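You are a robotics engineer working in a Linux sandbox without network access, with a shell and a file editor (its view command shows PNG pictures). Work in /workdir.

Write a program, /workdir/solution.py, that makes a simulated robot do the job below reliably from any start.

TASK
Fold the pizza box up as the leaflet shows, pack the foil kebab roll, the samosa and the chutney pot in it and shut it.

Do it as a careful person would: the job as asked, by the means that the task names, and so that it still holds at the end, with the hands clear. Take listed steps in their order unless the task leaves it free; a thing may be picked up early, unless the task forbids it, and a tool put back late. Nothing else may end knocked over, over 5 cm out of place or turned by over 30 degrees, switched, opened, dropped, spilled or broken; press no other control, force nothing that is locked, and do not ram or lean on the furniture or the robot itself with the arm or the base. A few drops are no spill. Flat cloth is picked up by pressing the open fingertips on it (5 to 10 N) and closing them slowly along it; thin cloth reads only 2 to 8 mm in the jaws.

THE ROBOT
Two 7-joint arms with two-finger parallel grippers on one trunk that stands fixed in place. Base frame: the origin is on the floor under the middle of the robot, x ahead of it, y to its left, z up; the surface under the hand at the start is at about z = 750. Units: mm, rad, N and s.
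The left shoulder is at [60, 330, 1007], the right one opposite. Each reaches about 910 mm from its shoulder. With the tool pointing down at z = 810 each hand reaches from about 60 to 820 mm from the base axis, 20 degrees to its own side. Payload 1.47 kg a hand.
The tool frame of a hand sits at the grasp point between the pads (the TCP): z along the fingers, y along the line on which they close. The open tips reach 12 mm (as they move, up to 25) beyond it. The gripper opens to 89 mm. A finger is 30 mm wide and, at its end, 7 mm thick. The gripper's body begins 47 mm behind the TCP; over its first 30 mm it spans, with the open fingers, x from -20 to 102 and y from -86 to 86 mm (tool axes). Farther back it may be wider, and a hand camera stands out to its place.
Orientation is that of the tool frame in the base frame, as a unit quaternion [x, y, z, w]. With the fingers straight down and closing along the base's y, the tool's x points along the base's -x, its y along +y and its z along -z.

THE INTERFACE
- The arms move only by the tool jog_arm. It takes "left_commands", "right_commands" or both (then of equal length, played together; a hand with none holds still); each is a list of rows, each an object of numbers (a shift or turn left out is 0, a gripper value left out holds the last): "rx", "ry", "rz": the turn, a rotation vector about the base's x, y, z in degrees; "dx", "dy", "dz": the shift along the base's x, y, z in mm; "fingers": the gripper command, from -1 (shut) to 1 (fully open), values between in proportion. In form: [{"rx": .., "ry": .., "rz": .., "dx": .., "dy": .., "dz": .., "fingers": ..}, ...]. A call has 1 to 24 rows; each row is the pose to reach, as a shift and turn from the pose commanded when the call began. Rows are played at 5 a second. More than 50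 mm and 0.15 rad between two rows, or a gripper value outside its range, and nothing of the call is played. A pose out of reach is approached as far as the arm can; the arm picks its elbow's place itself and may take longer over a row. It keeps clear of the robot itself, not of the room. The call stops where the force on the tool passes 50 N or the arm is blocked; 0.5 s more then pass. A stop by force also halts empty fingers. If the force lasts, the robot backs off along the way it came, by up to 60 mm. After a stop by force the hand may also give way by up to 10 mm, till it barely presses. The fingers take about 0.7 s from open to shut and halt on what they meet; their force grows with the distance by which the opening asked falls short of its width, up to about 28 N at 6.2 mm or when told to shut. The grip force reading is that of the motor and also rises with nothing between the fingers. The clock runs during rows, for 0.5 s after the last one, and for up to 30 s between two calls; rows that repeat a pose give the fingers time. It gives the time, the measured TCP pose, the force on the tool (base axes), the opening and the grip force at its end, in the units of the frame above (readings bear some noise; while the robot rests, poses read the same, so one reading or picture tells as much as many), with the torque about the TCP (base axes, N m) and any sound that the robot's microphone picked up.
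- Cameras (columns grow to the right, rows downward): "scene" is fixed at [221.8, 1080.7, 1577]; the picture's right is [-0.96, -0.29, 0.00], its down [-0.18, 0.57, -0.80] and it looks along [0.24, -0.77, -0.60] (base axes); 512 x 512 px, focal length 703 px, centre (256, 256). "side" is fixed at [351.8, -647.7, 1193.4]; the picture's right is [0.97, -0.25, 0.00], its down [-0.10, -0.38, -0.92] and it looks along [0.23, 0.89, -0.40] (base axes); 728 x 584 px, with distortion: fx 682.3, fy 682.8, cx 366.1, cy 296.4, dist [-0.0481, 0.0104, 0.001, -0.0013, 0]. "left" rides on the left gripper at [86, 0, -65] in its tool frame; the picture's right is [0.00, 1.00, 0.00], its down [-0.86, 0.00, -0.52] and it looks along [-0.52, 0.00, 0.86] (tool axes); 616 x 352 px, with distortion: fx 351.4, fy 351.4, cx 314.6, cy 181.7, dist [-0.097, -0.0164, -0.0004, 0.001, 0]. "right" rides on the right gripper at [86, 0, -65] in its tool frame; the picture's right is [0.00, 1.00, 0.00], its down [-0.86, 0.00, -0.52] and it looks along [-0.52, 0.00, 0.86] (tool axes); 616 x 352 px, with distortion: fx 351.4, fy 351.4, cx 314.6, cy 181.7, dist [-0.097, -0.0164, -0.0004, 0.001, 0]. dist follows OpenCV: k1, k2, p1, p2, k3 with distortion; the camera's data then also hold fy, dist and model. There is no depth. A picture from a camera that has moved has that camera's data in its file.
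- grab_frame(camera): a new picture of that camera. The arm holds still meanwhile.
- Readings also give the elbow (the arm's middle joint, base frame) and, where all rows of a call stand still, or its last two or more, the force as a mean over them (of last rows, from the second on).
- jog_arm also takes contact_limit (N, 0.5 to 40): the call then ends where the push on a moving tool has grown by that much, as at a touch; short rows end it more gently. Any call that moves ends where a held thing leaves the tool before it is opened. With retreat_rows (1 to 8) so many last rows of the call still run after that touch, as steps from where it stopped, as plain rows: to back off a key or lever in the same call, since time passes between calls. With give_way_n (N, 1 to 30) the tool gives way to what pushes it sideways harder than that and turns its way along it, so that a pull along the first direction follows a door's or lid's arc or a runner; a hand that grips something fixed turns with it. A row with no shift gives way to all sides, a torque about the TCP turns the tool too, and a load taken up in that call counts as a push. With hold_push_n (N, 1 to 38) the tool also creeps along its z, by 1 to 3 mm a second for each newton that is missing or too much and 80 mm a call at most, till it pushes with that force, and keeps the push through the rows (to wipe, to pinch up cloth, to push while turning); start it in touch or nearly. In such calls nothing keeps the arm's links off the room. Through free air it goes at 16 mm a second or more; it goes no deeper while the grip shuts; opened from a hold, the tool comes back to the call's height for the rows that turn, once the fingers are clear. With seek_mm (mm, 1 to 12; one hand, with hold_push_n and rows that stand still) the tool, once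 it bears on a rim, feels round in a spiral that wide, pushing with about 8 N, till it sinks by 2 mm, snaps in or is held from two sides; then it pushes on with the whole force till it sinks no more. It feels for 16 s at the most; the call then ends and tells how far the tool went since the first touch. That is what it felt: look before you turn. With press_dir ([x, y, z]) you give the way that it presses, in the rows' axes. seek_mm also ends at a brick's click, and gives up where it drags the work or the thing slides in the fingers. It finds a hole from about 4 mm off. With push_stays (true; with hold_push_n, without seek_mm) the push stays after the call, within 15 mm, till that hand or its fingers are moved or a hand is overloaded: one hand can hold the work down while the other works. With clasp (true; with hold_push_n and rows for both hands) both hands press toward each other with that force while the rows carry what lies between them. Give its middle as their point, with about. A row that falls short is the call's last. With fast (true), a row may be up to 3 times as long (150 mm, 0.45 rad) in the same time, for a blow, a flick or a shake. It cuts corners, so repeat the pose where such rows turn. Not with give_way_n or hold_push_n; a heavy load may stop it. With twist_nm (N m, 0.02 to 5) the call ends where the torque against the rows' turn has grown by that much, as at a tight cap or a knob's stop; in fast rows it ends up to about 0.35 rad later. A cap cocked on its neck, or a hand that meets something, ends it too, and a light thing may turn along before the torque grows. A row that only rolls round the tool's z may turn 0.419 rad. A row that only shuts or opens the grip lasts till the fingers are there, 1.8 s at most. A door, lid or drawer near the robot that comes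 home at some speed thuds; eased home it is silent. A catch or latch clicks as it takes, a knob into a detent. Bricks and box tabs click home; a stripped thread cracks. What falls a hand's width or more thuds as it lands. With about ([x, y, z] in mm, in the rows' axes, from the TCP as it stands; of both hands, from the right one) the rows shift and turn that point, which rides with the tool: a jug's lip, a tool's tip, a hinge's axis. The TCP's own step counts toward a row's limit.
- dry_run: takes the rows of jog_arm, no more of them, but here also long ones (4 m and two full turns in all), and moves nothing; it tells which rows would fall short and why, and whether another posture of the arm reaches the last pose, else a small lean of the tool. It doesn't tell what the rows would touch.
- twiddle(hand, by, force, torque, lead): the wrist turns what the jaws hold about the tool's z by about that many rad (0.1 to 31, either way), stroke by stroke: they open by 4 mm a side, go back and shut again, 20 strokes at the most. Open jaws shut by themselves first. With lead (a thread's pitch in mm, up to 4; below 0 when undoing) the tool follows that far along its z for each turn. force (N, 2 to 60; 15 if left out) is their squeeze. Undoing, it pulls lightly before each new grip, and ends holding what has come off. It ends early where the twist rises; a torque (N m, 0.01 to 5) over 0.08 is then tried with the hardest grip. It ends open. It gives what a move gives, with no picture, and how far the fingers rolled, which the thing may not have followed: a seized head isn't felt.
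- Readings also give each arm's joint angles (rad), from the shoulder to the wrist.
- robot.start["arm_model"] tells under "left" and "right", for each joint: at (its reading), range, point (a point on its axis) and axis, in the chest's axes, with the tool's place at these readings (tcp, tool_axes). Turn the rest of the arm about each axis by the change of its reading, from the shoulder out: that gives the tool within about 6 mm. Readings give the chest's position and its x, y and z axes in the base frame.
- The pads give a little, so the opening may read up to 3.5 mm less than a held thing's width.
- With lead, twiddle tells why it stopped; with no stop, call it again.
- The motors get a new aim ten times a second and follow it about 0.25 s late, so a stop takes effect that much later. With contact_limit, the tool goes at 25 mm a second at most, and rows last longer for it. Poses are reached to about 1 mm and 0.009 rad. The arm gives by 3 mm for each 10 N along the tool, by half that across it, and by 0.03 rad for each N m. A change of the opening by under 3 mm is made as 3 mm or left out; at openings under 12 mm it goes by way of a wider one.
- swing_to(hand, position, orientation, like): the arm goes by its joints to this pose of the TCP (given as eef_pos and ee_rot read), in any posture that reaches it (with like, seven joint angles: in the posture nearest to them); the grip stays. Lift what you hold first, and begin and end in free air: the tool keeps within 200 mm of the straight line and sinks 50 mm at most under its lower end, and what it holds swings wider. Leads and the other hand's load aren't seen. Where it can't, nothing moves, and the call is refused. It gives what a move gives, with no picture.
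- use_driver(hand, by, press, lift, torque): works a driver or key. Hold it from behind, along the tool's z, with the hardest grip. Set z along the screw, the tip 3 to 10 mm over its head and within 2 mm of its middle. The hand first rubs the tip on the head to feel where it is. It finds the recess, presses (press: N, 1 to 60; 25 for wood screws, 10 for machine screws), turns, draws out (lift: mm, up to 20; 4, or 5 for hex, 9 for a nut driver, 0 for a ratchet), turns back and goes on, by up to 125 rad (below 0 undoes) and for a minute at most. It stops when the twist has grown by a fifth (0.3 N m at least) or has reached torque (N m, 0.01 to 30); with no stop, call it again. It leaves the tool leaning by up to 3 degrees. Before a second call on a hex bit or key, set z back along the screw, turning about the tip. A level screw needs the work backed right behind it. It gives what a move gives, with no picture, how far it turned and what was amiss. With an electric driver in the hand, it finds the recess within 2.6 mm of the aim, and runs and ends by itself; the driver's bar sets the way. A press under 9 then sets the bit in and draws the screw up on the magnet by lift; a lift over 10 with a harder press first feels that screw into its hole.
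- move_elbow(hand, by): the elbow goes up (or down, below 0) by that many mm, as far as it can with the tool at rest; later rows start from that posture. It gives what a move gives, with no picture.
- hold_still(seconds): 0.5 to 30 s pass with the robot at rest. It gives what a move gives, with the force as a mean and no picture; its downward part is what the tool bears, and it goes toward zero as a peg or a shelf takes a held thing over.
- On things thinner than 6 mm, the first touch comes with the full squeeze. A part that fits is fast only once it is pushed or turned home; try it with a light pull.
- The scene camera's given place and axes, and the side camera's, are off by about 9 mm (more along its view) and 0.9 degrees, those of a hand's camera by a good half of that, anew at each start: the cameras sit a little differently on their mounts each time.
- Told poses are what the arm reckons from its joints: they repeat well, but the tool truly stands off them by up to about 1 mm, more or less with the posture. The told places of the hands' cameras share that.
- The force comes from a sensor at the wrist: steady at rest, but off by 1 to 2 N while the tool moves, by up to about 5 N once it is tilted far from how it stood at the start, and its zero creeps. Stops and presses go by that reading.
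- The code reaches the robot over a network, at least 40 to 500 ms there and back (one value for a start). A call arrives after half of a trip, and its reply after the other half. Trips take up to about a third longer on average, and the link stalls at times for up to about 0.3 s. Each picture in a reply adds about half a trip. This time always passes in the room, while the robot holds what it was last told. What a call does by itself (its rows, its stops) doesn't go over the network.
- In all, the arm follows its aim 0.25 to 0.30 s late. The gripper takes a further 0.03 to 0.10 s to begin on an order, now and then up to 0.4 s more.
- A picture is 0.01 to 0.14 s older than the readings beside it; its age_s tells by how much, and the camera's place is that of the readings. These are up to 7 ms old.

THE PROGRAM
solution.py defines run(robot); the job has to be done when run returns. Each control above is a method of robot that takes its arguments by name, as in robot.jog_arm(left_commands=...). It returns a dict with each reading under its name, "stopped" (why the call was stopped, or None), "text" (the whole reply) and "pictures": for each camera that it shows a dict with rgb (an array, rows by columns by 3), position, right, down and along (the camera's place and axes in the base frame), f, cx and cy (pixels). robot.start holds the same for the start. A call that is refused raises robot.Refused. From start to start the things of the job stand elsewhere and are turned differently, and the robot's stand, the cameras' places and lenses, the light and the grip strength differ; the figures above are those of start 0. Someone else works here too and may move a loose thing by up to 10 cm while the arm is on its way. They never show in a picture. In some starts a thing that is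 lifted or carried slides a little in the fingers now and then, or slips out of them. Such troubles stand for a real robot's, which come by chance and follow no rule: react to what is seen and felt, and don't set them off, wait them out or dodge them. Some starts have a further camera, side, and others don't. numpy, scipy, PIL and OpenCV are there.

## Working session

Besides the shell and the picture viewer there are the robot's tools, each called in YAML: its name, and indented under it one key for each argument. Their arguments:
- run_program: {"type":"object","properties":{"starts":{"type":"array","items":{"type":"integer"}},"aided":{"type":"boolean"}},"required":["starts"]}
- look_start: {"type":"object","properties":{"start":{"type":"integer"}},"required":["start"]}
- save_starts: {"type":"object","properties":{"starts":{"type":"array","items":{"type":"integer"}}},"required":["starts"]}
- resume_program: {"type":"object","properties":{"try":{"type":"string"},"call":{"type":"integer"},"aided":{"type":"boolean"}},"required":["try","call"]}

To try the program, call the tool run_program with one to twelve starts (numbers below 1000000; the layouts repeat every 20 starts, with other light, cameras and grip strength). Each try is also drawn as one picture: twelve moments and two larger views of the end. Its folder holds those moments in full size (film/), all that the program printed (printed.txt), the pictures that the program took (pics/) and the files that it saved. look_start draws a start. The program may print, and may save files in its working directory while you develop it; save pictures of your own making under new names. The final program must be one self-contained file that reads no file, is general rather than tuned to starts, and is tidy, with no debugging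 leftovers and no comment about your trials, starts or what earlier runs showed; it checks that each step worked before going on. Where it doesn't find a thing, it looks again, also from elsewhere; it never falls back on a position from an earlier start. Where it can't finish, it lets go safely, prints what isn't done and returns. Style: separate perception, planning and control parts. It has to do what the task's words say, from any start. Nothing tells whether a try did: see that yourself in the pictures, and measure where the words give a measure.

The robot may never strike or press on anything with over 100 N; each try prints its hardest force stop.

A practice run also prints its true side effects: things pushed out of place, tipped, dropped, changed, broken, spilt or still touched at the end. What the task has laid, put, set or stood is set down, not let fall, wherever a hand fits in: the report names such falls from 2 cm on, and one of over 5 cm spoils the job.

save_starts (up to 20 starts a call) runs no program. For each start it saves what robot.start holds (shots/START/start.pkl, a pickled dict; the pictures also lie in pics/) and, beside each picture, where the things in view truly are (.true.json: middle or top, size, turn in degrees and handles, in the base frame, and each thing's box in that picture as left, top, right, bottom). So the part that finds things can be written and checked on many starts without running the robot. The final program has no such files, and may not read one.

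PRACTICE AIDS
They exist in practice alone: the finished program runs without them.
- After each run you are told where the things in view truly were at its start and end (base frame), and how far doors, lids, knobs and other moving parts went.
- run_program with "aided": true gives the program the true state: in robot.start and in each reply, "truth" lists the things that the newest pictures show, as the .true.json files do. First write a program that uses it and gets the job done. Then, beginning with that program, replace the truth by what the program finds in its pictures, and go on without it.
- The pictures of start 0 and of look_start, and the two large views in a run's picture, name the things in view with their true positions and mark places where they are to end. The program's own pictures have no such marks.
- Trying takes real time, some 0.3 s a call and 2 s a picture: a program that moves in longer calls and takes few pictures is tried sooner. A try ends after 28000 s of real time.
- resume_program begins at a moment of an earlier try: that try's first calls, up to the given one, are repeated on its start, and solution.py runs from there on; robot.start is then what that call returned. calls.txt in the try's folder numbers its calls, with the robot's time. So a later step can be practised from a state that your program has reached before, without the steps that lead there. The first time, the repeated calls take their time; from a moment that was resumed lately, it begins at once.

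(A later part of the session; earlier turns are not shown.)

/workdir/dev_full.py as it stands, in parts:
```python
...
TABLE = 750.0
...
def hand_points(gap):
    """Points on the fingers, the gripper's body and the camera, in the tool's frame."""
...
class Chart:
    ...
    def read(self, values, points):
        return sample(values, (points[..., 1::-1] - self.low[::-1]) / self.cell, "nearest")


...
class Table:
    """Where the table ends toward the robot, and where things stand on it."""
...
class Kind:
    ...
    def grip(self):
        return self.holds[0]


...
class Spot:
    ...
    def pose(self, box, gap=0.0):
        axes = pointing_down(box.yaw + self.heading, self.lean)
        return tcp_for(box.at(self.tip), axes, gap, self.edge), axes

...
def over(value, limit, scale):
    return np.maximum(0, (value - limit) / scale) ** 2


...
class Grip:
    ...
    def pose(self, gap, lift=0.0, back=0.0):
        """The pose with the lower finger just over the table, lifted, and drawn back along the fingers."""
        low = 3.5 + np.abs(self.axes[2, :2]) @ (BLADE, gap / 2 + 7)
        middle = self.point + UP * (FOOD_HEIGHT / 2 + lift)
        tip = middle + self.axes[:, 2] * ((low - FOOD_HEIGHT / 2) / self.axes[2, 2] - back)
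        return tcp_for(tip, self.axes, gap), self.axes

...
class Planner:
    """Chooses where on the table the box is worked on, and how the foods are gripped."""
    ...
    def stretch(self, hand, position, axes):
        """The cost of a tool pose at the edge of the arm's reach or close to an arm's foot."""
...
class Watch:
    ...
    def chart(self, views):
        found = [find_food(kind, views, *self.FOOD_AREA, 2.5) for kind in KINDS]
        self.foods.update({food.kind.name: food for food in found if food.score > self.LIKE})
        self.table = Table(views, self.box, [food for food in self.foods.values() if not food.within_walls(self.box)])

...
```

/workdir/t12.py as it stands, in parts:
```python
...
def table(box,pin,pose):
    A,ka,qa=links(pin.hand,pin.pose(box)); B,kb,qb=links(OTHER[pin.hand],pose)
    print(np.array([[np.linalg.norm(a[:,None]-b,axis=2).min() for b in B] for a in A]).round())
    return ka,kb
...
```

```bash
cd /workdir; cat src/60_job.py
```

```text
# ======================================================================================
# The job
# ======================================================================================

class Job:
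    """The leaflet's steps, the packing and the shutting. A step that fails is tried anew."""

    TRIES = 4

    def __init__(self, robot):
        self.rig = Rig(robot)
        self.watch = Watch(self.rig)
        self.retries = 0        # how often the step at hand has failed
        self.shunned = []       # places of the box at which an arm did not get to the work of this step
        self.packed = set()     # the foods that are to stay as they lie in the box

    @property
    def box(self):
        return self.watch.box

    @property
    def planner(self):
        return Planner(self.rig.arms, self.watch.table, self.shunned)

    def steps(self):
        return [("find the blank and the foods", self.watch.survey),
                ("fold one side up", self.fold_first_side),
                ("fold the other side up", self.fold_second_side),
                *((f"fold the {end} ears in", partial(self.fold_ears, end)) for end in END_PINS),
                ("stand the front wall up and roll it over", self.roll_front),
                *((f"fold the lid's {fold.name} up", partial(self.fold_flap, fold, LID_WORK)) for fold in LID_FLAPS),
                ("raise the lid", self.raise_lid),
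                *((f"pack the {kind.name}", partial(self.pack, KINDS[:i + 1])) for i, kind in enumerate(KINDS)),
                ("shut the lid", self.shut_lid)]

    def carry_out(self):
        steps = self.steps()
        while steps and self.attempt(*steps[0]):
            steps.pop(0)
        self.withdraw()
        print("Not done: " + "; ".join(title for title, _ in steps) if steps else "The box is packed and shut.")

    def attempt(self, title, step):
        self.shunned.clear()
        for count in range(self.TRIES):
            self.retries = count
            try:
                if count and self.watch.table:
                    self.withdraw()
                    self.watch.find_again()
                step()
                return True
            except Setback as setback:
                print(f"Setback in the step '{title}': {setback}")
                if isinstance(setback, OutOfReach):
                    self.shunned.append(self.box)
        return False

    def withdraw(self):
        """Let go of whatever is held or pressed, and take both hands clear."""
        self.rig.laden = False
        for hand in sorted(HANDS, key=self.rig.pressing.__contains__):
            for action in (self.rig.unpin, self.rig.let_go, partial(self.rig.rise, height=self.rig.CLEAR)):
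                with suppress(Setback):
                    action(hand)
        for hand in (*HANDS, "left"):
            with suppress(Setback):
                self.rig.park(hand)

    def take_by_wall(self, side, goal=None):
        """Grip a side wall, which sets it upright; at wish, slide the box by it to a goal."""
        rig, low, high = self.rig, wall_spot(side), wall_spot(side, HOVER)
        rig.bring({low.hand: high.pose(self.box)})
        self.watch.follow(self.watch.views(low.hand))
        rig.set_gap(low.hand, 36)
        rig.lower(low.hand, low.pose(self.box))
        rig.grip_card(low.hand)
        if goal:
            rig.move(low.hand, *map(low.pose, self.planner.route(self.box, goal)), step=15)
            self.watch.box = replace(goal, folds=self.box.folds)
        self.watch.box = self.box.folded({f"{side} side": 90})
        rig.set_gap(low.hand, 30)
        rig.move(low.hand, high.pose(self.box))
        rig.set_gap(low.hand, 0)
        self.watch.follow(self.watch.views(low.hand))

    def standing_sides(self):
        return [side for side in HANDS if self.box.fold(f"{side} side") > 79]

    def settle_box(self, work):
        """Slide the box to where the hands can do this work."""
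        for _ in range(3):
            goal = self.planner.place(self.box, work)
            if goal is self.box:
                return
            self.take_by_wall(max(HANDS, key=lambda side: min(60, self.box.fold(f"{side} side"))), goal)
            if self.box.apart(goal) < 12:
                return
        raise Setback("the box would not go to its place")

    def pin_down(self, pin, force, lookout, brace=(0, 0, 0)):
        """Pin the card with one hand, and take a look at it with the other."""
        rig = self.rig
        rig.bring({spot.hand: spot.at_height(HOVER).pose(self.box) for spot in (lookout, pin)})
        if self.watch.follow(self.watch.views(lookout.hand)) > 40:
            raise Setback("the box has been moved")
        rig.lower(pin.hand, pin.at_height(CARD + 3).pose(self.box))
        rig.pin(pin.hand, force, self.box.axes @ brace)
        views = self.watch.views(lookout.hand)
        if self.watch.follow(views) > 15:
            raise Setback("the box has been moved")
        if not self.retries and self.watch.food_moved_to(views, self.box.at(lookout.tip)):
            raise Setback("a food has been moved into the way")

    def fold_first_side(self):
        if not self.standing_sides():
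            self.fold_flap(self.planner.first_fold(self.box))

    def fold_second_side(self):
        for side in HANDS:
            fold = side_fold(side, side)
            self.fold_flap(fold, TRAY_WORK + fold.pairs())
        for side in HANDS:
            self.take_by_wall(side)

    def fold_flap(self, fold, work=None):
        """Fold a flap, unless it stands already; at wish, slide the box to the place for some work first."""
        if self.box.fold(fold.name) > fold.rest - 14:
            return
        if work:
            self.settle_box(work)
        length = fold.panel.length
        lookout = fold.spot(length + 6, HOVER)
        self.pin_down(fold.pin, 37, lookout, fold.brace * fold.panel.outward)
        finger = Finger(self.rig, self.box, fold.spot(0))
        finger.lower((length + 6, 0, 6))
        ears = [name for name, panel in PANELS.items() if panel.parent == fold.name]
        self.watch.expect({fold.name: self.box.fold(fold.name)})
        flat = self.box.fold(fold.name) < 12
        crease = finger.prise(length, length, (11, 22, 33)) if flat else finger.reach_under(length)
        if finger.push_up(crease, length) < 1.5 and flat:
            raise Setback(f"the {fold.name} did not come up with the finger")
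        finger.push_over(crease, length, fold.over, fold.lean)
        self.watch.expect({fold.name: fold.rest, **dict.fromkeys(ears, -35)})
        self.rig.shift(finger.hand, 40 * UP)
        self.rig.move(finger.hand, lookout.pose(self.box))
        self.rig.unpin(fold.pin.hand)
        self.watch.follow(self.watch.views(finger.hand), doubt=[fold.name, *ears])
        if self.box.fold(fold.name) < fold.rest - 14:
            raise Setback(f"the {fold.name} did not stay up")

    def fold_ears(self, end):
        rig, pin = self.rig, END_PINS[end]
        sides = [side for side in ("right", "left") if self.box.fold(f"{side} {end} ear") < 70]
        if not sides:
            return
        self.settle_box(TRAY_WORK)
        lookouts = [ear_spot(side, end, 0).at_height(HOVER) for side in sides]
        self.pin_down(pin, 16, lookouts[0])
        for side, lookout in zip(sides, lookouts):
            name, hand = f"{side} {end} ear", lookout.hand
            if lookout is not lookouts[0]:
                rig.move(hand, lookout.pose(self.box))
                self.watch.follow(self.watch.views(hand))

            def poses(*angles, clear=0):
                return [ear_spot(side, end, angle, clear).pose(self.box) for angle in angles]

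            first = min(self.box.fold(name), 0) - 18
            rig.lower(hand, *poses(first, clear=8))
            rig.move(hand, *poses(*np.linspace(first, 158, 15)), step=14)
            jammed = norm(rig.force(hand)) > 9
            rig.wait(2.5)
            rig.move(hand, *poses(140, 120, 105), step=8)
            rig.move(hand, *poses(90, 72), step=3)
            rig.rise(hand, TABLE + 110)
            rig.move(hand, lookout.pose(self.box))
            self.watch.expect({name: 86})
            moved = self.watch.follow(self.watch.views(hand), doubt=[name])
            if jammed or moved > 14 or self.box.fold(name) < 70:
                self.watch.expect({name: 0})
                raise Setback(f"the {name} did not go in")
        rig.unpin(pin.hand)

    def roll_front(self):
        rig = self.rig
        self.settle_box(TRAY_WORK)
        for side in HANDS:
            self.take_by_wall(side)
        self.watch.expect({name: self.box.fold(name) for name in FRONT_PANELS})
        roller = self.straddle_front()
        roller.roll()
        roller.latch()
        height = roller.press_home()
        rig.move(roller.HAND, FRONT.spot(40, HOVER).pose(self.box))
        rig.unpin(FRONT.pin.hand)
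        self.watch.expect(dict.fromkeys(FRONT_PANELS, 90))
        self.watch.follow(self.watch.views(roller.HAND), doubt=["front wall", "wall top"])
        if self.box.fold("front wall") < 80 or not 50 < height < 60:
            raise Setback("the inner wall's tabs did not take")
        tray = [name for name in PANELS if name.endswith(("side", "ear", *FRONT_PANELS))]
        self.watch.lock({name: 86 if "back ear" in name else 90 for name in tray})

    def straddle_front(self):
        """Stand the front wall up from however it lies, and get the jaws round it and the inner wall."""
        rig, curl = self.rig, sum(map(self.box.fold, FRONT_PANELS))
        if curl > 125:
            self.pin_down(FAR_PIN, 25, FRONT.spot(FRONT_LENGTH + 6))
            roller = WallRoller(rig, self.box, rig.force(WallRoller.HAND))
            roller.catch()
            return roller
        self.pin_down(FRONT.pin, 35, FRONT.spot(FRONT_LENGTH + 6), FRONT.brace * FRONT.panel.outward)
        finger = Finger(rig, self.box, FRONT.spot(0))
        finger.lower((FRONT_LENGTH + 6, 0, 6))
        if curl < 10:
            crease = finger.prise(FRONT_LENGTH, 57.5, (10, 20, 30, 37, 43))
        else:
            crease = finger.reach_under(FRONT_LENGTH)
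        finger.stand_front_up(crease)
        x, y, _ = self.box.at(-Y * (crease[0] + 0.8))
        roller = WallRoller(rig, replace(self.box, x=x, y=y), finger.zero)
        roller.straddle()
        return roller

    def raise_lid(self):
        """Break the back wall's crease in by swinging the lid up by a wing."""
        rig, hand = self.rig, wing_spot(0).hand
        if self.box.fold("back wall") > 15:
            return
        self.settle_box(LID_WORK)
        self.pin_down(LID_PIN, 20, wing_spot(0, 16, 55))

        def poses(*angles, out=0, off=0):
            return [wing_spot(angle, out, off).pose(self.box) for angle in angles]

        rig.move(hand, *poses(0, out=16, off=55), gap=55)
        rig.move(hand, *poses(0, out=16), step=15, contact_limit=7)
        rig.move(hand, *poses(0), step=4, gap=20)
        rig.grip_card(hand)
        self.watch.expect({"back wall": 26, "lid": -1})
        rig.move(hand, *poses(*np.linspace(4, 76, 17)), step=14)
        rig.wait(2.5)
        rig.move(hand, *poses(*range(70, 29, -5)), step=12)
        rig.set_gap(hand, 14)
        rig.move(hand, *poses(30, out=16), step=4, gap=55)
        rig.move(hand, *poses(30, out=16, off=55), step=15)
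        rig.unpin(LID_PIN.hand)
        rig.rise(hand, TABLE + 280, gap=0)
        self.watch.follow(self.watch.views(hand), doubt=["back wall"])
        if self.box.fold("back wall") < 15:
            raise Setback("the lid did not stay up")

    def pack(self, kinds):
        """Put those of the foods into the box that are not in it yet, and see that they all lie there."""
        watch = self.watch
        for kind in kinds:
            if kind.name not in watch.foods:
                raise Setback(f"the {kind.name} was not found")
            # A food that fell into the box is taken up and set down anew, unless that keeps failing.
            if self.retries == self.TRIES - 1 and watch.foods[kind.name].lies_in(self.box):
                self.packed.add(kind.name)
            if kind.name not in self.packed or not watch.foods[kind.name].lies_in(self.box):
                if not any(food.within_walls(self.box) for food in watch.foods.values()):
                    self.settle_box(CLASP_WORK)
                self.make_room(kind)
                self.transfer(kind)
        lookout = Spot("left", (0, 15, HOVER), -90)
        self.rig.bring({lookout.hand: lookout.pose(self.box)})
        views = watch.views(lookout.hand)
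        watch.follow(views)
        for kind in kinds:
            food = watch.spot_food(kind, views, self.box.origin, 75)
            if food is None or not food.lies_in(self.box):
                raise Setback(f"the {kind.name} does not lie in the box")

    def others(self, kind):
        return [food for food in self.watch.foods.values() if food.kind is not kind]

    def make_room(self, kind):
        """Slide a food that is hard to grip, or that has fallen into the box, to where it is easier."""
        rig, watch = self.rig, self.watch
        fallen = watch.foods[kind.name].within_walls(self.box)
        for _ in range(4):
            slide = self.planner.slide(watch.foods[kind.name], self.box, self.others(kind), fallen)
            if slide is None:
                return
            press, shift = slide
            rig.bring({press.hand: press.hover(0)})
            food = watch.spot_food(kind, watch.views(press.hand), press.point, 125)
            if food and norm(food.centre - press.point) < 15:
                fallen, point = False, food.centre + 4 * unit(shift)
                if food.within_walls(self.box):
                    point = self.box.clear_of_rim(point)
                FoodHandler(rig, press.hand, kind).slide(replace(press, point=point), shift)
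                rig.move(press.hand, press.hover(0))
                watch.spot_food(kind, watch.views(press.hand), press.point + shift, 60)

    def transfer(self, kind):
        """Carry a food into the box; if anything is in the way, put it back."""
        self.packed.discard(kind.name)
        take, put = self.close_in(kind)
        way, height = self.planner.carriage(take, put, self.box)
        handler = FoodHandler(self.rig, take.hand, kind)
        try:
            handler.pick(take)
            handler.carry_along(way, height)
            if self.watch.follow(self.watch.views(OTHER[take.hand])) > 12:
                raise Setback("the box has been moved")
            handler.set_down(put)
            self.packed.add(kind.name)
        except Setback:
            if self.rig.laden:
                self.rig.rise(take.hand, put.pose(kind.grip, height)[0][2])
                handler.carry_along([take], height)
                handler.set_down(take)
            raise

    def close_in(self, kind):
        """Bring an open hand over a food, looking from afar and then from near, and plan its transfer."""
        rig, watch = self.rig, self.watch
        others, gap = self.others(kind), kind.wide
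        take, put = self.planner.transfer(watch.foods[kind.name], self.box, others)
        low = False
        for _ in range(8):
            if low:
                rig.move(take.hand, take.pose(gap, back=55), gap=gap)
            else:
                rig.bring({take.hand: take.hover(gap)})
            food = watch.spot_food(kind, watch.views(take.hand), take.point, 25 if low else 125)
            if food is None and not low:
                break
            if food is None:
                low = False
                continue
            before = take
            take, put = self.planner.transfer(food, self.box, others, like=take)
            steady = take.hand == before.hand and norm(turn_between(take.axes, before.axes)) < 0.3
            if low and steady and norm(take.point - before.point) < 8:
                return take, put
            low = steady and norm(take.point - before.point) < 40
        raise Setback(f"the {kind.name} was lost from sight")

    def shut_lid(self):
        """Swing the lid over until its wings are inside the walls, then press it home with a finger."""
        rig = self.rig

        def wings_inside():
            return self.box.fold("back wall") > 80 and self.box.fold("lid") > 35

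        if not wings_inside():
            self.settle_box(CLASP_WORK)
            self.swing_lid_over()
        lookout = Spot("left", (0, -45, HOVER + 40), 0)
        rig.bring({lookout.hand: lookout.pose(self.box)})
        self.watch.follow(self.watch.views(lookout.hand), doubt=["lid"])
        if not wings_inside():
            raise Setback("the lid sprang open")
        finger = Finger(rig, self.box, lookout.at_height(0))
        finger.zero = rig.force(finger.hand)
        arc = np.arange(min(self.box.fold("lid"), 68) - 8, 66, 8)
        finger.go(*(lid_point(90, angle, 140, -12) - finger.spot.tip for angle in arc), step=20)
        for height in (110, 95, 85, 75, 68, 62, 58, 55, 53, 51):
            finger.go((0, 0, height), step=6)
            if finger.force[2] > 10:
                break
        rig.wait(2.5)
        finger.go((0, 0, 65), step=3)
        rig.move(finger.hand, Spot("left", (110, 0, HOVER), 0).pose(self.box))
        self.watch.expect({"lid": 90})
        self.watch.follow(self.watch.views(finger.hand), doubt=["lid"])
        if self.box.fold("lid") < 86:
            raise Setback("the lid does not stay shut")

    def swing_lid_over(self):
        """Clasp the wings upright between two fingers and carry the lid over until they are inside."""
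        rig, watch = self.rig, self.watch

        def paths(*places):
            return {hand: [clasp_spot(hand, *place).pose(self.box) for place in places] for hand in HANDS}

        def beside(half_width, lift=0.0):
            return self.box.fold("back wall"), self.box.fold("lid"), 140, half_width, lift

        # The right hand comes in from the front, under the left arm.
        rig.bring({"left": clasp_spot("left", *beside(128, 70)).pose(self.box),
                   "right": clasp_spot("right", *CLASP_END, 70, 110).pose(self.box)})
        rig.move_both(paths(beside(128, 70)), 22)
        if watch.follow(watch.views(*HANDS)) > 40:
            raise Setback("the box has been moved")
        rig.move_both(paths(beside(128, 60), beside(128)), 15, contact_limit=7)
        zero = {hand: rig.force(hand) for hand in HANDS}
        rig.move_both(paths(beside(100)), 8)
        rig.move_both(paths(beside(85.5)), 4)
        try:
            for stretch in SHUTTING:
                if stretch is not SHUTTING[0]:
                    watch.trim(watch.views(*HANDS))
                if any((rig.force(hand) - zero[hand]) @ self.box.axes[:, 0] * SIDE[hand] < 1 for hand in HANDS):
                    raise Setback("a wing slipped from the fingers")
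                watch.lock({"left wing": 90, "right wing": 90, "flap": 100})
                rig.move_both(paths(*stretch), 10)
                watch.expect({"back wall": min(stretch[-1][0] - 5, 88), "lid": stretch[-1][1]})
        except Setback:
            watch.expect({"back wall": 30, "lid": 10, **{fold.name: fold.rest for fold in LID_FLAPS}})
            self.unclasp(45, 0)
            raise
        self.unclasp(9, 40)

    def unclasp(self, apart, lift):
        """Ease both fingers off the wings at once, so that neither turns the box, and draw them away."""
        for out, up, step in ((10.5, 0, 3), (apart, lift, 20)):
            self.rig.move_both({hand: [(position + self.box.axes @ vec(out * SIDE[hand], 0, up), axes)]
                                for hand, (position, axes) in self.rig.aim.items()}, step)


def run(robot):
    Job(robot).carry_out()
```

```bash
cd /workdir; cat src/50_control.py src/52_watch.py; cat t38.py
```

```text
# ======================================================================================
# Control
# ======================================================================================

class Rig:
    """The two arms: their readings, their commanded poses and the plain moves."""

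    MOST_ROWS, MOST_TURN = 24, 0.13
    CLEAR = TABLE + 190
    PARKING = {"left": vec(330, 330, 1080), "right": vec(330, -270, 1080)}

    def __init__(self, robot):
        self.robot = robot
        self.reading = robot.start
        self.arms = {hand: Arm(hand, robot.start) for hand in HANDS}
        self.aim = {hand: self.pose(hand) for hand in HANDS}
        self.pressing = {}
        self.clicks = 0
        self.laden = False

    def pose(self, hand):
        return vec(*self.reading[f"{hand}_eef_pos"]), Rotation.from_quat(self.reading[f"{hand}_ee_rot"]).as_matrix()

    def force(self, hand):
        return vec(*self.reading[f"{hand}_ft_force"])

    def gap(self, hand):
        return self.reading[f"{hand}_finger_gap"]

    def squeeze(self, hand):
        return self.reading[f"{hand}_gripper_force"]

    def joints(self, hand):
        return vec(*self.reading[f"{hand}_joint angles"])

    def outward(self, hand):
        """The level way from the shoulder. As the joints give, a push down skids this way, and the reverse."""
        return unit((self.aim[hand][0] - self.arms[hand].shoulder) * [1, 1, 0])

    def call(self, control, **arguments):
        try:
            return getattr(self.robot, control)(**arguments)
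        except self.robot.Refused as refusal:
            raise OutOfReach(f"{control} was refused: {refusal}") from None

    def act(self, control, **arguments):
        self.reading = self.call(control, **arguments)
        self.clicks += self.reading["text"].count("click")

    def wait(self, seconds):
        self.act("hold_still", seconds=seconds)

    def picture(self, hand):
        return self.call("grab_frame", camera=hand)["pictures"][hand]

    def play(self, rows, gap=None, **options):
        """Play {hand: [pose, ...]}, one pose a row."""
        done, total = 0, len(next(iter(rows.values())))
        while done < total:
            part = {hand: poses[done:done + self.MOST_ROWS] for hand, poses in rows.items()}
            commands = {f"{hand}_commands": [self.row(hand, pose, gap) for pose in poses]
                        for hand, poses in part.items()}
            self.act("jog_arm", **commands, **options)
            stopped, short = self.reading["stopped"], "out of reach" in self.reading["text"]
            for hand, poses in part.items():
                self.aim[hand] = self.pose(hand) if stopped or short else poses[-1]
                if short and norm(self.pose(hand)[0] - poses[-1][0]) > 10:
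                    raise OutOfReach(f"the {hand} hand fell short of its aim")
            if not stopped:
                done += self.MOST_ROWS
            elif "left the tool" in stopped and not self.laden:
                hand, poses = next(iter(part.items()))
                done += int(np.argmin([norm(pose[0] - self.aim[hand][0]) for pose in poses]))
            else:
                self.pressing.clear()
                self.aim = {hand: self.pose(hand) for hand in HANDS}
                raise (Slip if "left the tool" in stopped else OutOfReach if "blocked" in stopped else Setback)(stopped)

    def row(self, hand, pose, gap):
        position, axes = self.aim[hand]
        values = np.r_[pose[0] - position, np.degrees(turn_between(axes, pose[1]))]
        row = dict(zip(("dx", "dy", "dz", "rx", "ry", "rz"), map(float, values)))
        if gap is not None:
            row["fingers"] = float(np.clip(2 * gap / OPEN - 1, -1, 1))
        return row

    def move_both(self, paths, step=40, gap=None, **options):
        """Go straight from pose to pose along {hand: [pose, ...]}, at most step mm a row."""
        rows = {hand: [] for hand in paths}
        last = {hand: self.aim[hand] for hand in paths}
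        for stage in zip(*paths.values()):
            legs = {hand: (pose[0] - last[hand][0], turn_between(last[hand][1], pose[1]))
                    for hand, pose in zip(paths, stage)}
            count = int(max(max(norm(shift) / step, norm(spin) / self.MOST_TURN) for shift, spin in legs.values())) + 1
            for hand, (shift, spin) in legs.items():
                position, axes = last[hand]
                rows[hand] += [(position + shift * k, Rotation.from_rotvec(spin * k).as_matrix() @ axes)
                               for k in np.arange(1, count + 1) / count]
                last[hand] = rows[hand][-1]
        self.play(rows, gap, **options)

    def move(self, hand, *poses, step=40, gap=None, **options):
        self.move_both({hand: poses}, step, gap, **options)

    def lower(self, hand, pose):
        """Come down on a pose ever more slowly, and stop at any touch over the last stretch."""
        position, axes = pose
        top, near, close = ((position + UP * min(self.aim[hand][0][2] - position[2], height), axes)
                            for height in (np.inf, 90, 32))
        self.move(hand, top, near)
        self.move(hand, close, step=15, contact_limit=7)
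        self.move(hand, pose, step=2.5, contact_limit=6)

    def shift(self, hand, by, step=40, gap=None):
        position, axes = self.aim[hand]
        self.move(hand, (position + by, axes), step=step, gap=gap)

    def set_gap(self, hand, gap):
        self.play({hand: [self.aim[hand]]}, gap)

    def grip_card(self, hand):
        self.set_gap(hand, 0)
        if not 1.2 < self.gap(hand) < 6:
            raise Setback("the card is not in the fingers")

    def let_go(self, hand):
        """Unless the jaws are shut on nothing, open them until they are well clear of what they hold."""
        touching = self.gap(hand) > 1.2
        while touching and self.gap(hand) < OPEN - 4:
            before, touching = self.gap(hand), self.squeeze(hand) > 1
            self.set_gap(hand, before + 14)
            touching = touching and self.gap(hand) > before + 5

    def rise(self, hand, height, gap=None):
        if self.aim[hand][0][2] < height - 1:
            self.shift(hand, UP * (height - self.aim[hand][0][2]), gap=gap)

    def swing(self, hand, pose):
        """Go by the joints to a pose, arriving in a posture with room to work."""
        joints = self.arms[hand].posture(*pose)
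        if joints is None:
            raise OutOfReach(f"the {hand} hand cannot reach {pose[0].round()}")
        self.act("swing_to", hand=hand, position=pose[0].tolist(), like=joints.tolist(),
                 orientation=Rotation.from_matrix(pose[1]).as_quat().tolist())
        self.aim[hand] = self.pose(hand)
        if self.reading["stopped"]:
            raise Setback(self.reading["stopped"])

    def park(self, hand):
        if norm(self.aim[hand][0] - self.PARKING[hand]) > 20:
            self.rise(hand, self.CLEAR)
            self.swing(hand, (self.PARKING[hand], pointing_down(90 * SIDE[hand])))

    def bring(self, poses):
        """Bring the given hands to their poses in free air, and park a hand that has none."""
        for hand in HANDS:
            self.rise(hand, self.CLEAR)
        if max(map(self.gap, HANDS)) > 1:
            self.play({hand: [self.aim[hand]] for hand in HANDS}, 0)
        for hand in HANDS:
            if hand not in poses or len(poses) > 1:
                self.park(hand)
        for hand, pose in poses.items():
            self.swing(hand, pose)

    def pin(self, hand, force, brace):
        """Press down with the fingertips and keep pressing while the other hand works."""
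        push, outward = brace - UP, self.outward(hand)
        aside = np.cross(UP, outward) * SIDE[hand]
        # The arm is softer along its reach than across it: the way to press is not that of the push.
        way = unit(-UP + outward * (0.72 * push @ outward - 0.45) + aside * (1.6 * push @ aside - 0.08))
        try:
            self.play({hand: [self.aim[hand]] * 10}, hold_push_n=float(min(38, force * push @ way)),
                      push_stays=True, press_dir=way.tolist())
        except OutOfReach:
            if force < 30:
                raise
            return self.pin(hand, 0.88 * force, brace)      # stretched far out, the arm gives too much
        self.pressing[hand] = way

    def unpin(self, hand):
        way = self.pressing.pop(hand, None)
        if way is not None:
            position, axes = self.aim[hand]
            self.move(hand, (position - way * 34, axes), (position - way * 34 + UP * 14, axes), step=7.5)
            self.aim[hand] = self.pose(hand)



class Watch:
    """What is known of the box, the foods and the table, and the looks that keep it up to date."""

    # For the left and the right hand: the TCP's x, y and z, the heading and the lean.
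    LOOKOUTS = (((310, 230, 1120, 160, 0), (310, -190, 1120, -160, 0)),
                ((640, 200, 1090, 0, -25), (640, -110, 1090, 0, -25)),
                ((520, 330, 1090, 90, 0), (520, -230, 1090, -90, 0)))
    FOOD_AREA = (300, -420), (900, 520)
    SURE, LIKE = 0.62, 0.2     # the least share of outline on edges, and the least score of a food

    def __init__(self, rig):
        self.rig = rig
        self.cameras = {}
        self.box = Box()
        self.loose = []         # the creases whose angles are read from the pictures
        self.foods = {}
        self.table = None

    def shot(self, hand, picture=None):
        other = OTHER[hand]
        arm = self.rig.arms[other].spheres(self.rig.joints(other))
        return hand, picture or self.rig.picture(hand), self.rig.gap(hand), arm

    def view(self, hand, picture, gap, other_arm):
        return View(picture, self.cameras[hand], gap, other_arm)

    def views(self, *hands):
        return [self.view(*self.shot(hand)) for hand in hands]

    def look_round(self):
        shots = []
        for hand in HANDS:
            self.rig.rise(hand, self.rig.CLEAR)
        self.rig.play({hand: [self.rig.aim[hand]] for hand in HANDS}, 0)
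        for pair in self.LOOKOUTS:
            for hand, (*position, heading, lean) in zip(HANDS, pair):
                self.rig.swing(hand, (vec(*position), pointing_down(heading, lean)))
            shots += [self.shot(hand) for hand in HANDS]
        return shots

    def survey(self):
        """Find the flat blank, trim the cameras on it, and chart the foods and the table."""
        shots = [self.shot(hand) for hand in HANDS] + self.look_round()
        self.cameras = {hand: Camera(white_of([shot[1] for shot in shots if shot[0] == hand])) for hand in HANDS}
        views = [self.view(*shot) for shot in shots]
        self.box, sureness = fit_box(views, search_box(views, Box()), calibrate=True, spans=(16, 12, 8, 5, 3, 3))
        if sureness < 0.75:
            raise Setback("the blank was not found")
        self.chart(views)

    def chart(self, views):
        found = [find_food(kind, views, *self.FOOD_AREA, 2.5) for kind in KINDS]
        self.foods.update({food.kind.name: food for food in found if food.score > self.LIKE})
        self.table = Table(views, self.box, [food for food in self.foods.values() if not food.within_walls(self.box)])

    def find_again(self):
        """Look from all round for the box and the foods."""
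        views = [self.view(*shot) for shot in self.look_round()]
        self.follow(views, doubt=[name for name in PANELS if name in self.loose])
        self.chart(views)

    def follow(self, views, doubt=()):
        """Fit the box to new views, reading afresh the creases in doubt; gives how far it has moved."""
        box, sureness = fit_box(views, self.box, self.loose)
        if sureness < self.SURE:
            other = fit_box(views, search_box(views, self.box), self.loose)
            box, sureness = max((box, sureness), other, key=lambda fit: sum(view.match(fit[0]) for view in views))
        if doubt:
            for name in doubt:
                box = box.folded({name: read_fold(views, box, name)})
            box, sureness = fit_box(views, box, self.loose)
        if sureness < self.SURE - 0.15:
            raise Setback("the box was not made out")
        moved, self.box = box.apart(self.box), box
        return moved

    def trim(self, views):
        """Follow a box that the hands hold. From so near a fit is rough, and a poor one is left out."""
        box, sureness = fit_box(views, self.box, self.loose)
        if sureness > self.SURE / 2:
            self.box = box

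    def expect(self, folds):
        self.box = self.box.folded(folds)
        self.loose += [name for name in folds if name not in self.loose]

    def lock(self, folds):
        self.box = self.box.folded(folds)
        self.loose = [name for name in self.loose if name not in folds]

    def spot_food(self, kind, views, near, radius):
        """The food, if the views show it within the radius of a point."""
        food = find_food(kind, views, near[:2] - radius, near[:2] + radius, 1.5, self.table)
        if food.score < self.LIKE:
            return None
        self.foods[kind.name] = food
        return food

    def food_moved_to(self, views, point):
        """Whether the views show a food at a point, when it was last seen elsewhere."""
        for food in self.foods.values():
            seen = find_food(food.kind, views, point[:2] - 55, point[:2] + 55, 2.5, self.table)
            if seen.score > 0.5 and norm(seen.centre - food.centre) > 35:
                return True
        return False
import os,sys; os.environ['OMP_NUM_THREADS']='1'; os.environ['OPENBLAS_NUM_THREADS']='1'
exec(open('dev_load.py').read())
import multiprocessing as mp, time
cv2.setNumThreads(1)
RUNS=sorted(glob.glob('runs/104_start*')+glob.glob('runs/075_start*'))
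def prepare():
    out=[]
    for d in RUNS:
        D=pickle.load(open(d+'/dev.pkl','rb')); T={}
        for s in D['shots'][:9]: T.update(s['truth'])
        for s in D['shots']: T={**s['truth'],**T}
        T={n:x for n,x in T.items() if not n.startswith(('pizza','foil','samosa','chutney')) and 'size' in x and 'foot_top_z' in x}
        out.append((d,{k:pickle.loads(v) for k,v in D['states'].items() if k.startswith('pack')},T))
    return out
def things(T):
    P=[];N=[]
    for n,x in T.items():
        c,(a,b,h)=np.array(x['centre']),x['size']; z0,z1=x['foot_top_z']
        if z1<760: continue
        if n=='box leaflet':
            p=np.array([(c[0]-b/2+b*k,c[1]+y,750+h*k) for k in np.linspace(0,.7,60) for y in np.arange(-a/2,a/2+1,5)])
        elif x.get('tilt',0)>30: p=c+BALL*14
        else:
            r=min(a,b)/2
            if n=='mug' : c=c+turn(UP,x.get('yaw',0))@vec(-(a-b)/2,0,0)
            if abs(a-b)<6 or n=='mug': p=np.array([(c[0]+r*k*cos(t),c[1]+r*k*sin(t),z) for t in range(0,360,6) for k,z in [(1,z) for z in np.arange(z1,z0,-5)]+[(.8,z1),(.5,z1)]])
            else: p=c*[1,1,0]+block(np.arange(-a/2,a/2+1,6),np.arange(-b/2,b/2+1,6),[z1])@turn(UP,x.get('yaw',0)).T
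        P.append(p);N+=[n]*len(p)
    return cKDTree(np.vstack(P)),N
def table_of(s):
    t=Table.__new__(Table); t.chart=Chart((150,-600),(950,800),2.5); t.edge=s['table'][0]
    t.to_clutter,t.to_things=(np.float32(ndimage.distance_transform_edt(m==0)*2.5) for m in s['table'][1:])
    if hasattr(Table,'depth_of'): t.to_clutter=t.depth_of(s['table'][1]>0)
    return t
EXTRA=np.vstack([block((-58,),(-25,0,25),(-80,-120)),np.array([(45*cos(a),45*sin(a),z) for a in range(0,360,30) for z in (-120,-160,-200)])])
def clearance(grip,gap,tree,N,lift=0):
    best=(999,'')
    for back in (0,15,35,55):
        p,A=grip.pose(gap,lift,back); d,i=tree.query(p+np.vstack([hand_points(gap),EXTRA])@A.T)
        best=min(best,(round(float(d.min()),1),N[i[d.argmin()]]))
    return best
def case(a):
    d,states,T,ki,n=a; kind=KINDS[ki]; s=states.get('pack the '+kind.name)
    if not s: return []
    tree,N=things(T); K={k.name:k for k in KINDS}; foods={m:Food(K[m],*f) for m,f in s['foods'].items()}
    nxt=states.get('pack the samosa',s); box=Box(*nxt['box']); food=foods[kind.name]; others=[f for f in foods.values() if f is not food]
    pl=Planner({h:Arm(h,s['arm']) for h in HANDS},table_of(s)); rng=np.random.default_rng([int(d.split('start')[1]),ki]); R=[]
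    sl=pl.slide(food,box,others,False)
    if sl: food=replace(food,centre=food.centre+sl[1])
    def plan(f,like,tag):
        try: take,put=pl.transfer(f,box,others,like=like)
        except Setback: R.append((d,ki,tag,None)); return
        ob=solid(box,others); p,A=take.pose(kind.wide)
        R.append((d,ki,tag,dict(c=clearance(take,kind.wide,tree,N),hand=take.hand,head=round(bearing(*(-take.axes[:2,0]*-1))),lean=np.degrees(np.arcsin(take.axes[2,:2])).round(),
            box=round(float(ob.query(p+hand_points(kind.wide)@A.T)[0].min())),cost=round(float(pl.grip_cost(take,kind.wide,ob)),1),at=f.centre[:2].round(),slid=bool(sl),
            stretch=round(float(pl.stretch(take.hand,p,A)),1))))
        return take
    take=plan(food,None,'home'); block_=cKDTree(np.vstack([box.cloud(),*(o.cloud() for o in others)])[:,:2]); low=cKDTree(tree.data[tree.data[:,2]<800][:,:2])
    for i in range(n):
        for _ in range(200):
            f=replace(food,centre=food.centre+turn(UP,rng.uniform(0,360))[:,0]*rng.uniform(40,100)); o=np.vstack([f.cloud(),f.centre])[:,:2]
            if block_.query(o)[0].min()>12 and low.query(o)[0].min()>10 and all(np.linalg.norm(f.centre-a.shoulder)<830 for a in [min(pl.arms.values(),key=lambda a:norm(a.shoulder-f.centre))]): break
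        else: continue
        plan(f,take,'moved')
    return R
if __name__=='__main__':
    if not os.path.exists('t38.pkl'): pickle.dump(prepare(),open('t38.pkl','wb'))
    data=pickle.load(open('t38.pkl','rb')); t0=time.time()
    if len(sys.argv)>2: exec(open(sys.argv[2]).read())
    with mp.Pool(os.cpu_count()) as p: R=sum(p.map(case,[(*x,ki,8) for x in data for ki in range(3)],1),[])
    pickle.dump(R,open(f'mc_{sys.argv[1]}.pkl','wb'))
    for tag in ('home','moved'):
        for ki in range(3):
            r=[x[3] for x in R if x[1]==ki and x[2]==tag]; g=[x for x in r if x]
            import collections
            print(tag,ki,'n',len(r),'none',len(r)-len(g),'slid',sum(x['slid'] for x in g),'hit',dict(collections.Counter(x['c'][1] for x in g if x['c'][0]<5)),'near',sum(5<=x['c'][0]<10 for x in g),'box<5',sum(x['box']<5 for x in g),'lean',np.abs([x['lean'] for x in g]).mean(0),'stretch>8',sum(x['stretch']>8 for x in g))
    print(time.time()-t0)
```

```bash
cd /workdir; cat src/10_geometry.py; grep -n "hand_points" -A22 src/20_models.py | head -70; grep -n "class Chart" -A32 src/30_perception.py; cat dev_tail.py | head -150
```

```text
"""Fold a pizza box from its flat blank, pack three foods in it and shut it.

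Parts, in order: geometry, models (box, gripper, arms), perception, planning, control, the job.
Lengths are in mm, forces in N and angles in degrees, but for the arms' joints (rad).
"""
import itertools
from contextlib import suppress
from dataclasses import dataclass, field, replace
from functools import partial

import cv2
import numpy as np
from scipy import ndimage
from scipy.spatial import cKDTree
from scipy.spatial.distance import cdist
from scipy.spatial.transform import Rotation

# ======================================================================================
# Geometry
# ======================================================================================

TABLE = 750.0
X, Y, UP = np.eye(3)
HANDS = ("left", "right")
SIDE = {"left": 1, "right": -1}
OTHER = {"left": "right", "right": "left"}


class Setback(Exception):
    """A step did not go as it should."""


class Slip(Setback):
    """What a hand carries has shifted in its fingers, or left them."""


class OutOfReach(Setback):
    """An arm could not get to a pose."""


def vec(*values):
    return np.array(values, float)


def norm(v):
    return float(np.linalg.norm(v))


def unit(v):
    return np.asarray(v, float) / norm(v)


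def sin(degrees):
    return np.sin(np.radians(degrees))


def cos(degrees):
    return np.cos(np.radians(degrees))


def bearing(x, y):
    return float(np.degrees(np.arctan2(y, x)))


def wrap(degrees, period=360):
    return (degrees + period / 2) % period - period / 2


def turn(axis, degrees):
    return Rotation.from_rotvec(unit(axis) * degrees, degrees=True).as_matrix()


def turn_between(first, second):
    """The rotation vector (rad) that takes the first axes into the second."""
    return Rotation.from_matrix(second @ first.T).as_rotvec()


def along_outline(corners, spacing):
    """Evenly spread points on a closed, anticlockwise outline, and its outward normals there."""
    points, normals = [], []
    for a, b in zip(corners, np.roll(corners, -1, 0)):
        count = max(1, round(norm(b - a) / spacing))
        points += [a + (b - a) * (i + 0.5) / count for i in range(count)]
        normals += [np.cross(unit(b - a), UP)] * count
    return np.array(points), np.array(normals)


def inside(corners, points):
    """Which of the points lie within a polygon (even-odd rule, first two coordinates)."""
    x, y = points[..., 0, None], points[..., 1, None]
    a, b = corners, np.roll(corners, -1, 0)
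    spans = (a[:, 1] > y) != (b[:, 1] > y)
    left_of = ((b[:, 0] - a[:, 0]) * (y - a[:, 1]) > (b[:, 1] - a[:, 1]) * (x - a[:, 0]))
    return (spans & (left_of == (b[:, 1] > a[:, 1]))).sum(-1) % 2 == 1

144:def hand_points(gap):
145-    """Points on the fingers, the gripper's body and the camera, in the tool's frame."""
146-    fingers = [block(*(np.linspace(low, high, 3) for low, high in zip(corners.min(0), corners.max(0))))
147-               for corners in finger_blocks(gap)]
148-    body = block(np.linspace(-35, 35, 4), np.linspace(-50, 50, 6), (-47, -80))
149-    camera = block((55, 75, 92, 110), (-21, 0, 21), (-62, -90))
150-    return np.vstack([*fingers, body, camera])
151-
152-
153-def pointing_down(heading, lean=0.0):
154-    """Tool axes with the camera toward the heading, and the hand leaning that way by lean."""
155-    return turn(UP, heading) @ turn(Y, lean) @ np.diag([1.0, -1, -1])
156-
157-
158-def tcp_for(point, axes, gap=0.0, edge=0.0):
159-    """The TCP that puts the fingertips at the point; edge picks a place across the blade."""
160-    return point - axes @ vec(edge, 0, tip_reach(gap))
161-
162-
163-class Arm:
164-    """Kinematics of one arm, from the model that the robot gives."""
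165-
166-    SWIVELS = (0.6, 0.9, 0.3, 1.2, 0.0, -0.4)    # third joint: the elbow stands outward by choice
202:class Chart:
203-    """A grid over the table, rows along x and columns along y."""
204-
205-    def __init__(self, low, high, cell):
206-        self.low, self.cell = vec(*low), cell
207-        self.xy = np.dstack(np.meshgrid(*(np.arange(a, b, cell) for a, b in zip(low, high)), indexing="ij"))
208-        self.shape = self.xy.shape[:2]
209-
210-    def points(self, height):
211-        return np.dstack([self.xy, np.full(self.shape, TABLE + height)])
212-
213-    def of(self, view, image, height=0.0):
214-        """An image of a view, laid out on the level plane at this height."""
215-        pixels = np.float32(view.project(self.points(height)))
216-        return cv2.remap(image, pixels[..., 0], pixels[..., 1], cv2.INTER_LINEAR)
217-
218-    def read(self, values, points):
219-        return sample(values, (points[..., 1::-1] - self.low[::-1]) / self.cell, "nearest")
220-
221-
222-def search_box(views, box):
223-    """The place, anywhere before the robot, at which the box's shape covers most card."""
224-    cell, reach, layer = 6, 66, 20
225-    chart = Chart((-250, -850), (1300, 900), cell)
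226-    shape = np.vstack(list(replace(box, x=0, y=0, yaw=0).points("face").values())) - UP * TABLE
227-    levels = np.round(shape[:, 2] / layer).astype(int)
228-    evidence = {}
229-    for level in set(levels):
230-        count = sum(chart.of(view, view.seen, level * layer) for view in views)
231-        evidence[level] = sum(chart.of(view, view.evidence, level * layer) for view in views) / np.maximum(count, 1)
232-    best, most = box, -np.inf
233-    for yaw in box.yaw + np.arange(-60, 61, 3):
234-        cells = np.clip(np.round((shape @ turn(UP, yaw).T)[:, :2] / cell).astype(int) + reach, 0, 2 * reach)


# ---- development tail: logging against the truth ----
import pickle, time, traceback, zlib, base64
np.set_printoptions(precision=1, suppress=True, linewidth=200)
DEV = dict(calls=0, truth={}, shots=[], step='', log=open('log.txt', 'w'))
SHORT = {'left side': 'ls', 'right side': 'rs', 'left front ear': 'lfe', 'right front ear': 'rfe', 'left back ear': 'lbe', 'right back ear': 'rbe',
         'front wall': 'fw', 'wall top': 'wt', 'inner wall': 'iw', 'back wall': 'bw', 'lid': 'l', 'flap': 'lf', 'left wing': 'llw', 'right wing': 'rlw'}
def tname(n): return 'pizza box ' + {'flap': 'lid flap', 'left wing': 'left lid wing', 'right wing': 'right lid wing'}.get(n, n)
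def log(*a): print(*a, file=DEV['log'], flush=True)
def tfolds(): return {n: DEV['truth'][tname(n)].get('now') for n in SHORT if tname(n) in DEV['truth']}
def tstate():
    b = DEV['truth'].get('pizza box', {})
    return f"[{b.get('centre')} {b.get('yaw')} " + ' '.join(f"{SHORT[n]}={v:.0f}" for n, v in tfolds().items() if v is not None and abs(v) > .5) + ']'
_call = Rig.call
def call(self, control, **a):
    DEV['calls'] += 1
    try: r = _call(self, control, **a)
    except Setback as e:
        log('  #', DEV['calls'], 'REFUSED', str(e)[:200]); raise
    t = r.get('truth')
    if t: DEV['truth'].update({x['name']: x for x in (t['things'] if isinstance(t, dict) else t)})
    if control not in ('grab_frame', 'dry_run'):
        hs = [h for h in HANDS if h + '_commands' in a or a.get('hand') == h]
        held = [f"({h[0]} F{vec(*r[h+'_ft_force'])})" for h in self.pressing if h not in hs]
        extra = [l for l in r['text'].split('\n') if not l.startswith(('left_', 'right_', 'chest', 't:', 'left joints', 'right joints', 'stops so far'))]
        log('  #', DEV['calls'], round(r['t'], 1), control[:4], *[f"{h[0]} {vec(*r[h+'_eef_pos'])} F{vec(*r[h+'_ft_force'])} g{r[h+'_finger_gap']}/{r[h+'_gripper_force']}" for h in hs], *held, tstate(), *[e[:150] for e in extra])
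    return r
Rig.call = call
_shot = Watch.shot
def shot(self, hand, picture=None):
    s = _shot(self, hand, picture); pic = {**s[1], 'rgb': cv2.imencode('.webp', s[1]['rgb'], [cv2.IMWRITE_WEBP_QUALITY, 101])[1]}
    DEV['shots'].append(dict(n=DEV['calls'], step=DEV['step'], shot=(s[0], pic, *s[2:]), box=(self.box.x, self.box.y, self.box.yaw, dict(self.box.folds)), loose=list(self.loose), truth=dict(DEV['truth'])))
    return s
Watch.shot = shot
_fit = fit_box
def fit_box(views, box, *a, **k):
    b, q = _fit(views, box, *a, **k); t = DEV['truth'].get('pizza box'); tf = tfolds()
    err = f"err {b.x-t['centre'][0]:.1f} {b.y-t['centre'][1]:.1f} {b.yaw-t['yaw']:.1f}" if t else f'{b.x:.1f} {b.y:.1f} {b.yaw:.1f}'
    log(f"FIT {len(DEV['shots'])-1} q={q:.2f} {err}", *[f"{SHORT[n]}={b.fold(n):.0f}/{tf.get(n)}" for n in (a[0] if a else ())])
    return b, q
_food = find_food
def find_food(kind, views, *a):
    f = _food(kind, views, *a); t = DEV['truth'].get(kind.name)
    log(f"FOOD {len(DEV['shots'])-1} {kind.name} s={f.score:.2f} {f.centre[:2]} {f.yaw:.0f}", t and (t['centre'], t['yaw'], t['tilt']))
    if t and OPT.get('true_food'):
        yaw = t['yaw'] + 90 * (kind.name == 'samosa')
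        return Food(kind, vec(*t['centre'][:2], TABLE) - (kind.name == 'samosa') * 6.3 * turn(UP, yaw)[:, 1], yaw)
    return f
def state(job):
    w = job.watch; t = w.table
    return dict(cams={h: (c.white, c.offset) for h, c in w.cameras.items()}, box=(w.box.x, w.box.y, w.box.yaw, w.box.folds), loose=w.loose,
                foods={n: (f.centre, f.yaw) for n, f in w.foods.items()}, aim=job.rig.aim,
                table=t and (t.edge, np.uint8(t.to_clutter == 0), np.uint8(t.to_things == 0)), arm=DEV['arm'], calls=DEV['calls'])
def restore(job, s):
    w = job.watch; K = {k.name: k for k in KINDS}
    w.cameras = {h: Camera(*c) for h, c in s['cams'].items()}; w.box = Box(*s['box']); w.loose = s['loose']
    w.foods = {n: Food(K[n], *f) for n, f in s['foods'].items()}; job.rig.aim = s['aim']
    t = w.table = Table.__new__(Table); t.chart = Chart((150, -600), (950, 800), 2.5); t.edge = s['table'][0]; DEV['calls'] = s['calls']
    t.to_clutter, t.to_things = (np.float32(ndimage.distance_transform_edt(m == 0) * 2.5) for m in s['table'][1:])
_attempt = Job.attempt
def attempt(self, title, step):
    DEV['step'] = title; DEV.setdefault('states', {})[title] = pickle.dumps(state(self))
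    log('STEP', title, 'call', DEV['calls'], 'cpu', round(time.process_time()))
    def logged():
        try: step()
        except Setback as e:
            log('SETBACK', e, 'line', [f.lineno for f in traceback.extract_tb(e.__traceback__)], [f.name for f in traceback.extract_tb(e.__traceback__)]); raise
    ok = _attempt(self, title, logged); log('DONE' if ok else 'FAILED', title, tstate()); return ok
Job.attempt = attempt
def run(robot):
    s = OPT.get('state') and pickle.loads(zlib.decompress(base64.b64decode(OPT['state'])))
    if s: robot.start.update(s['arm'])
    DEV['arm'] = {k: robot.start[k] for k in ('arm_model', 'chest position')}
    job = Job(robot); Job.TRIES = OPT.get('tries', Job.TRIES); steps = job.steps()
    if s: restore(job, s); job.packed = {n for n, f in job.watch.foods.items() if f.lies_in(job.box)}
    if OPT.get('after_drop'):
        job.rig.aim = {h: job.rig.pose(h) for h in HANDS}; DEV['calls'] = OPT['after_drop']; pack = job.pack; first = []
        def failing(kinds):
            if not first: first.append(1); raise Setback('test drop')
            pack(kinds)
        job.pack = failing; steps = Job.steps(job)
    job.steps = lambda: [steps[i] for i in OPT.get('steps', range(len(steps)))]
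    if OPT.get('nosettle'): job.settle_box = lambda stage: None
    try: (experiment if OPT.get('exp') else Job.carry_out)(job)
    finally: pickle.dump(dict(shots=DEV['shots'], states=DEV.get('states'), cams=state(job)['cams']), open('dev.pkl', 'wb'))
if OPT.get('drop'):
    _along = FoodHandler.carry_along; DROPPED = set()
    def carry_along(self, grips, height):
        name = self.kind.name
        if name in DROPPED or len(grips) < 3: return _along(self, grips, height)
        DROPPED.add(name); rng = np.random.default_rng(int(abs(self.rig.reading['t'] * 1000)))
        back = rng.uniform(0, 150); way = grips[1].point - grips[2].point
        at = replace(grips[2], point=grips[2].point + unit(way) * back)
        _along(self, [grips[0], grips[1], at] if back < norm(way) else [grips[0], at], height)
        log('DROPPING', name, round(back)); self.rig.laden = False; self.rig.set_gap(self.hand, self.kind.width + 10); self.rig.wait(1)
        raise Setback('test drop')
    FoodHandler.carry_along = carry_along

if OPT.get('let_slip') is not None:
    _trim = Watch.trim; TRIMS = []
    def trim(self, views):
        _trim(self, views); TRIMS.append(1)
        if len(TRIMS) == OPT['let_slip']: raise Setback('test stop')
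    Watch.trim = trim
```

```bash
cd /workdir; nproc; cat > pa1.py <<'EOF'
def depth_of(self, taken):
    taken = ndimage.binary_fill_holes(ndimage.binary_closing(taken, iterations=3) | taken)
    return np.float32((ndimage.distance_transform_edt(~taken) - ndimage.distance_transform_edt(taken)) * self.chart.cell)
Table.depth_of = depth_of
def grip_cost(self, grip, gap, obstacles, lift=0.0):
    position, axes = grip.pose(gap, lift)
    points = position + hand_points(gap) @ axes.T
    clearance = obstacles.query(points, distance_upper_bound=20)[0].min()
    clutter = self.table.chart.read(self.table.to_clutter, points)
    low = points[:, 2] < TABLE + 45
    return (self.stretch(grip.hand, position, axes) / 3 + over(-clearance, -12, 4) + over(-clutter.min(), -25, 20)
            + over(-clutter.min(initial=50, where=low), -12, 5)
            + (axes[2, 1] / 0.22) ** 2 + (axes[2, 0] / 0.6) ** 2)
Planner.grip_cost = grip_cost
EOF
timeout 560 python3 t38.py a1 pa1.py
```

```text
2
home 0 n 23 none 0 slid 0 hit {} near 0 box<5 0 lean [ 6.48 12.35] stretch>8 0
home 1 n 23 none 0 slid 0 hit {} near 0 box<5 0 lean [3.91 3.83] stretch>8 0
home 2 n 22 none 0 slid 0 hit {} near 0 box<5 0 lean [5.95 2.73] stretch>8 0
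moved 0 n 184 none 0 slid 0 hit {} near 1 box<5 17 lean [ 5.58 12.21] stretch>8 0
moved 1 n 184 none 0 slid 0 hit {'tumbler': 12} near 3 box<5 0 lean [3.58 3.51] stretch>8 0
moved 2 n 176 none 1 slid 0 hit {'box leaflet': 1} near 0 box<5 4 lean [5.8  3.92] stretch>8 0
179.85374641418457
```

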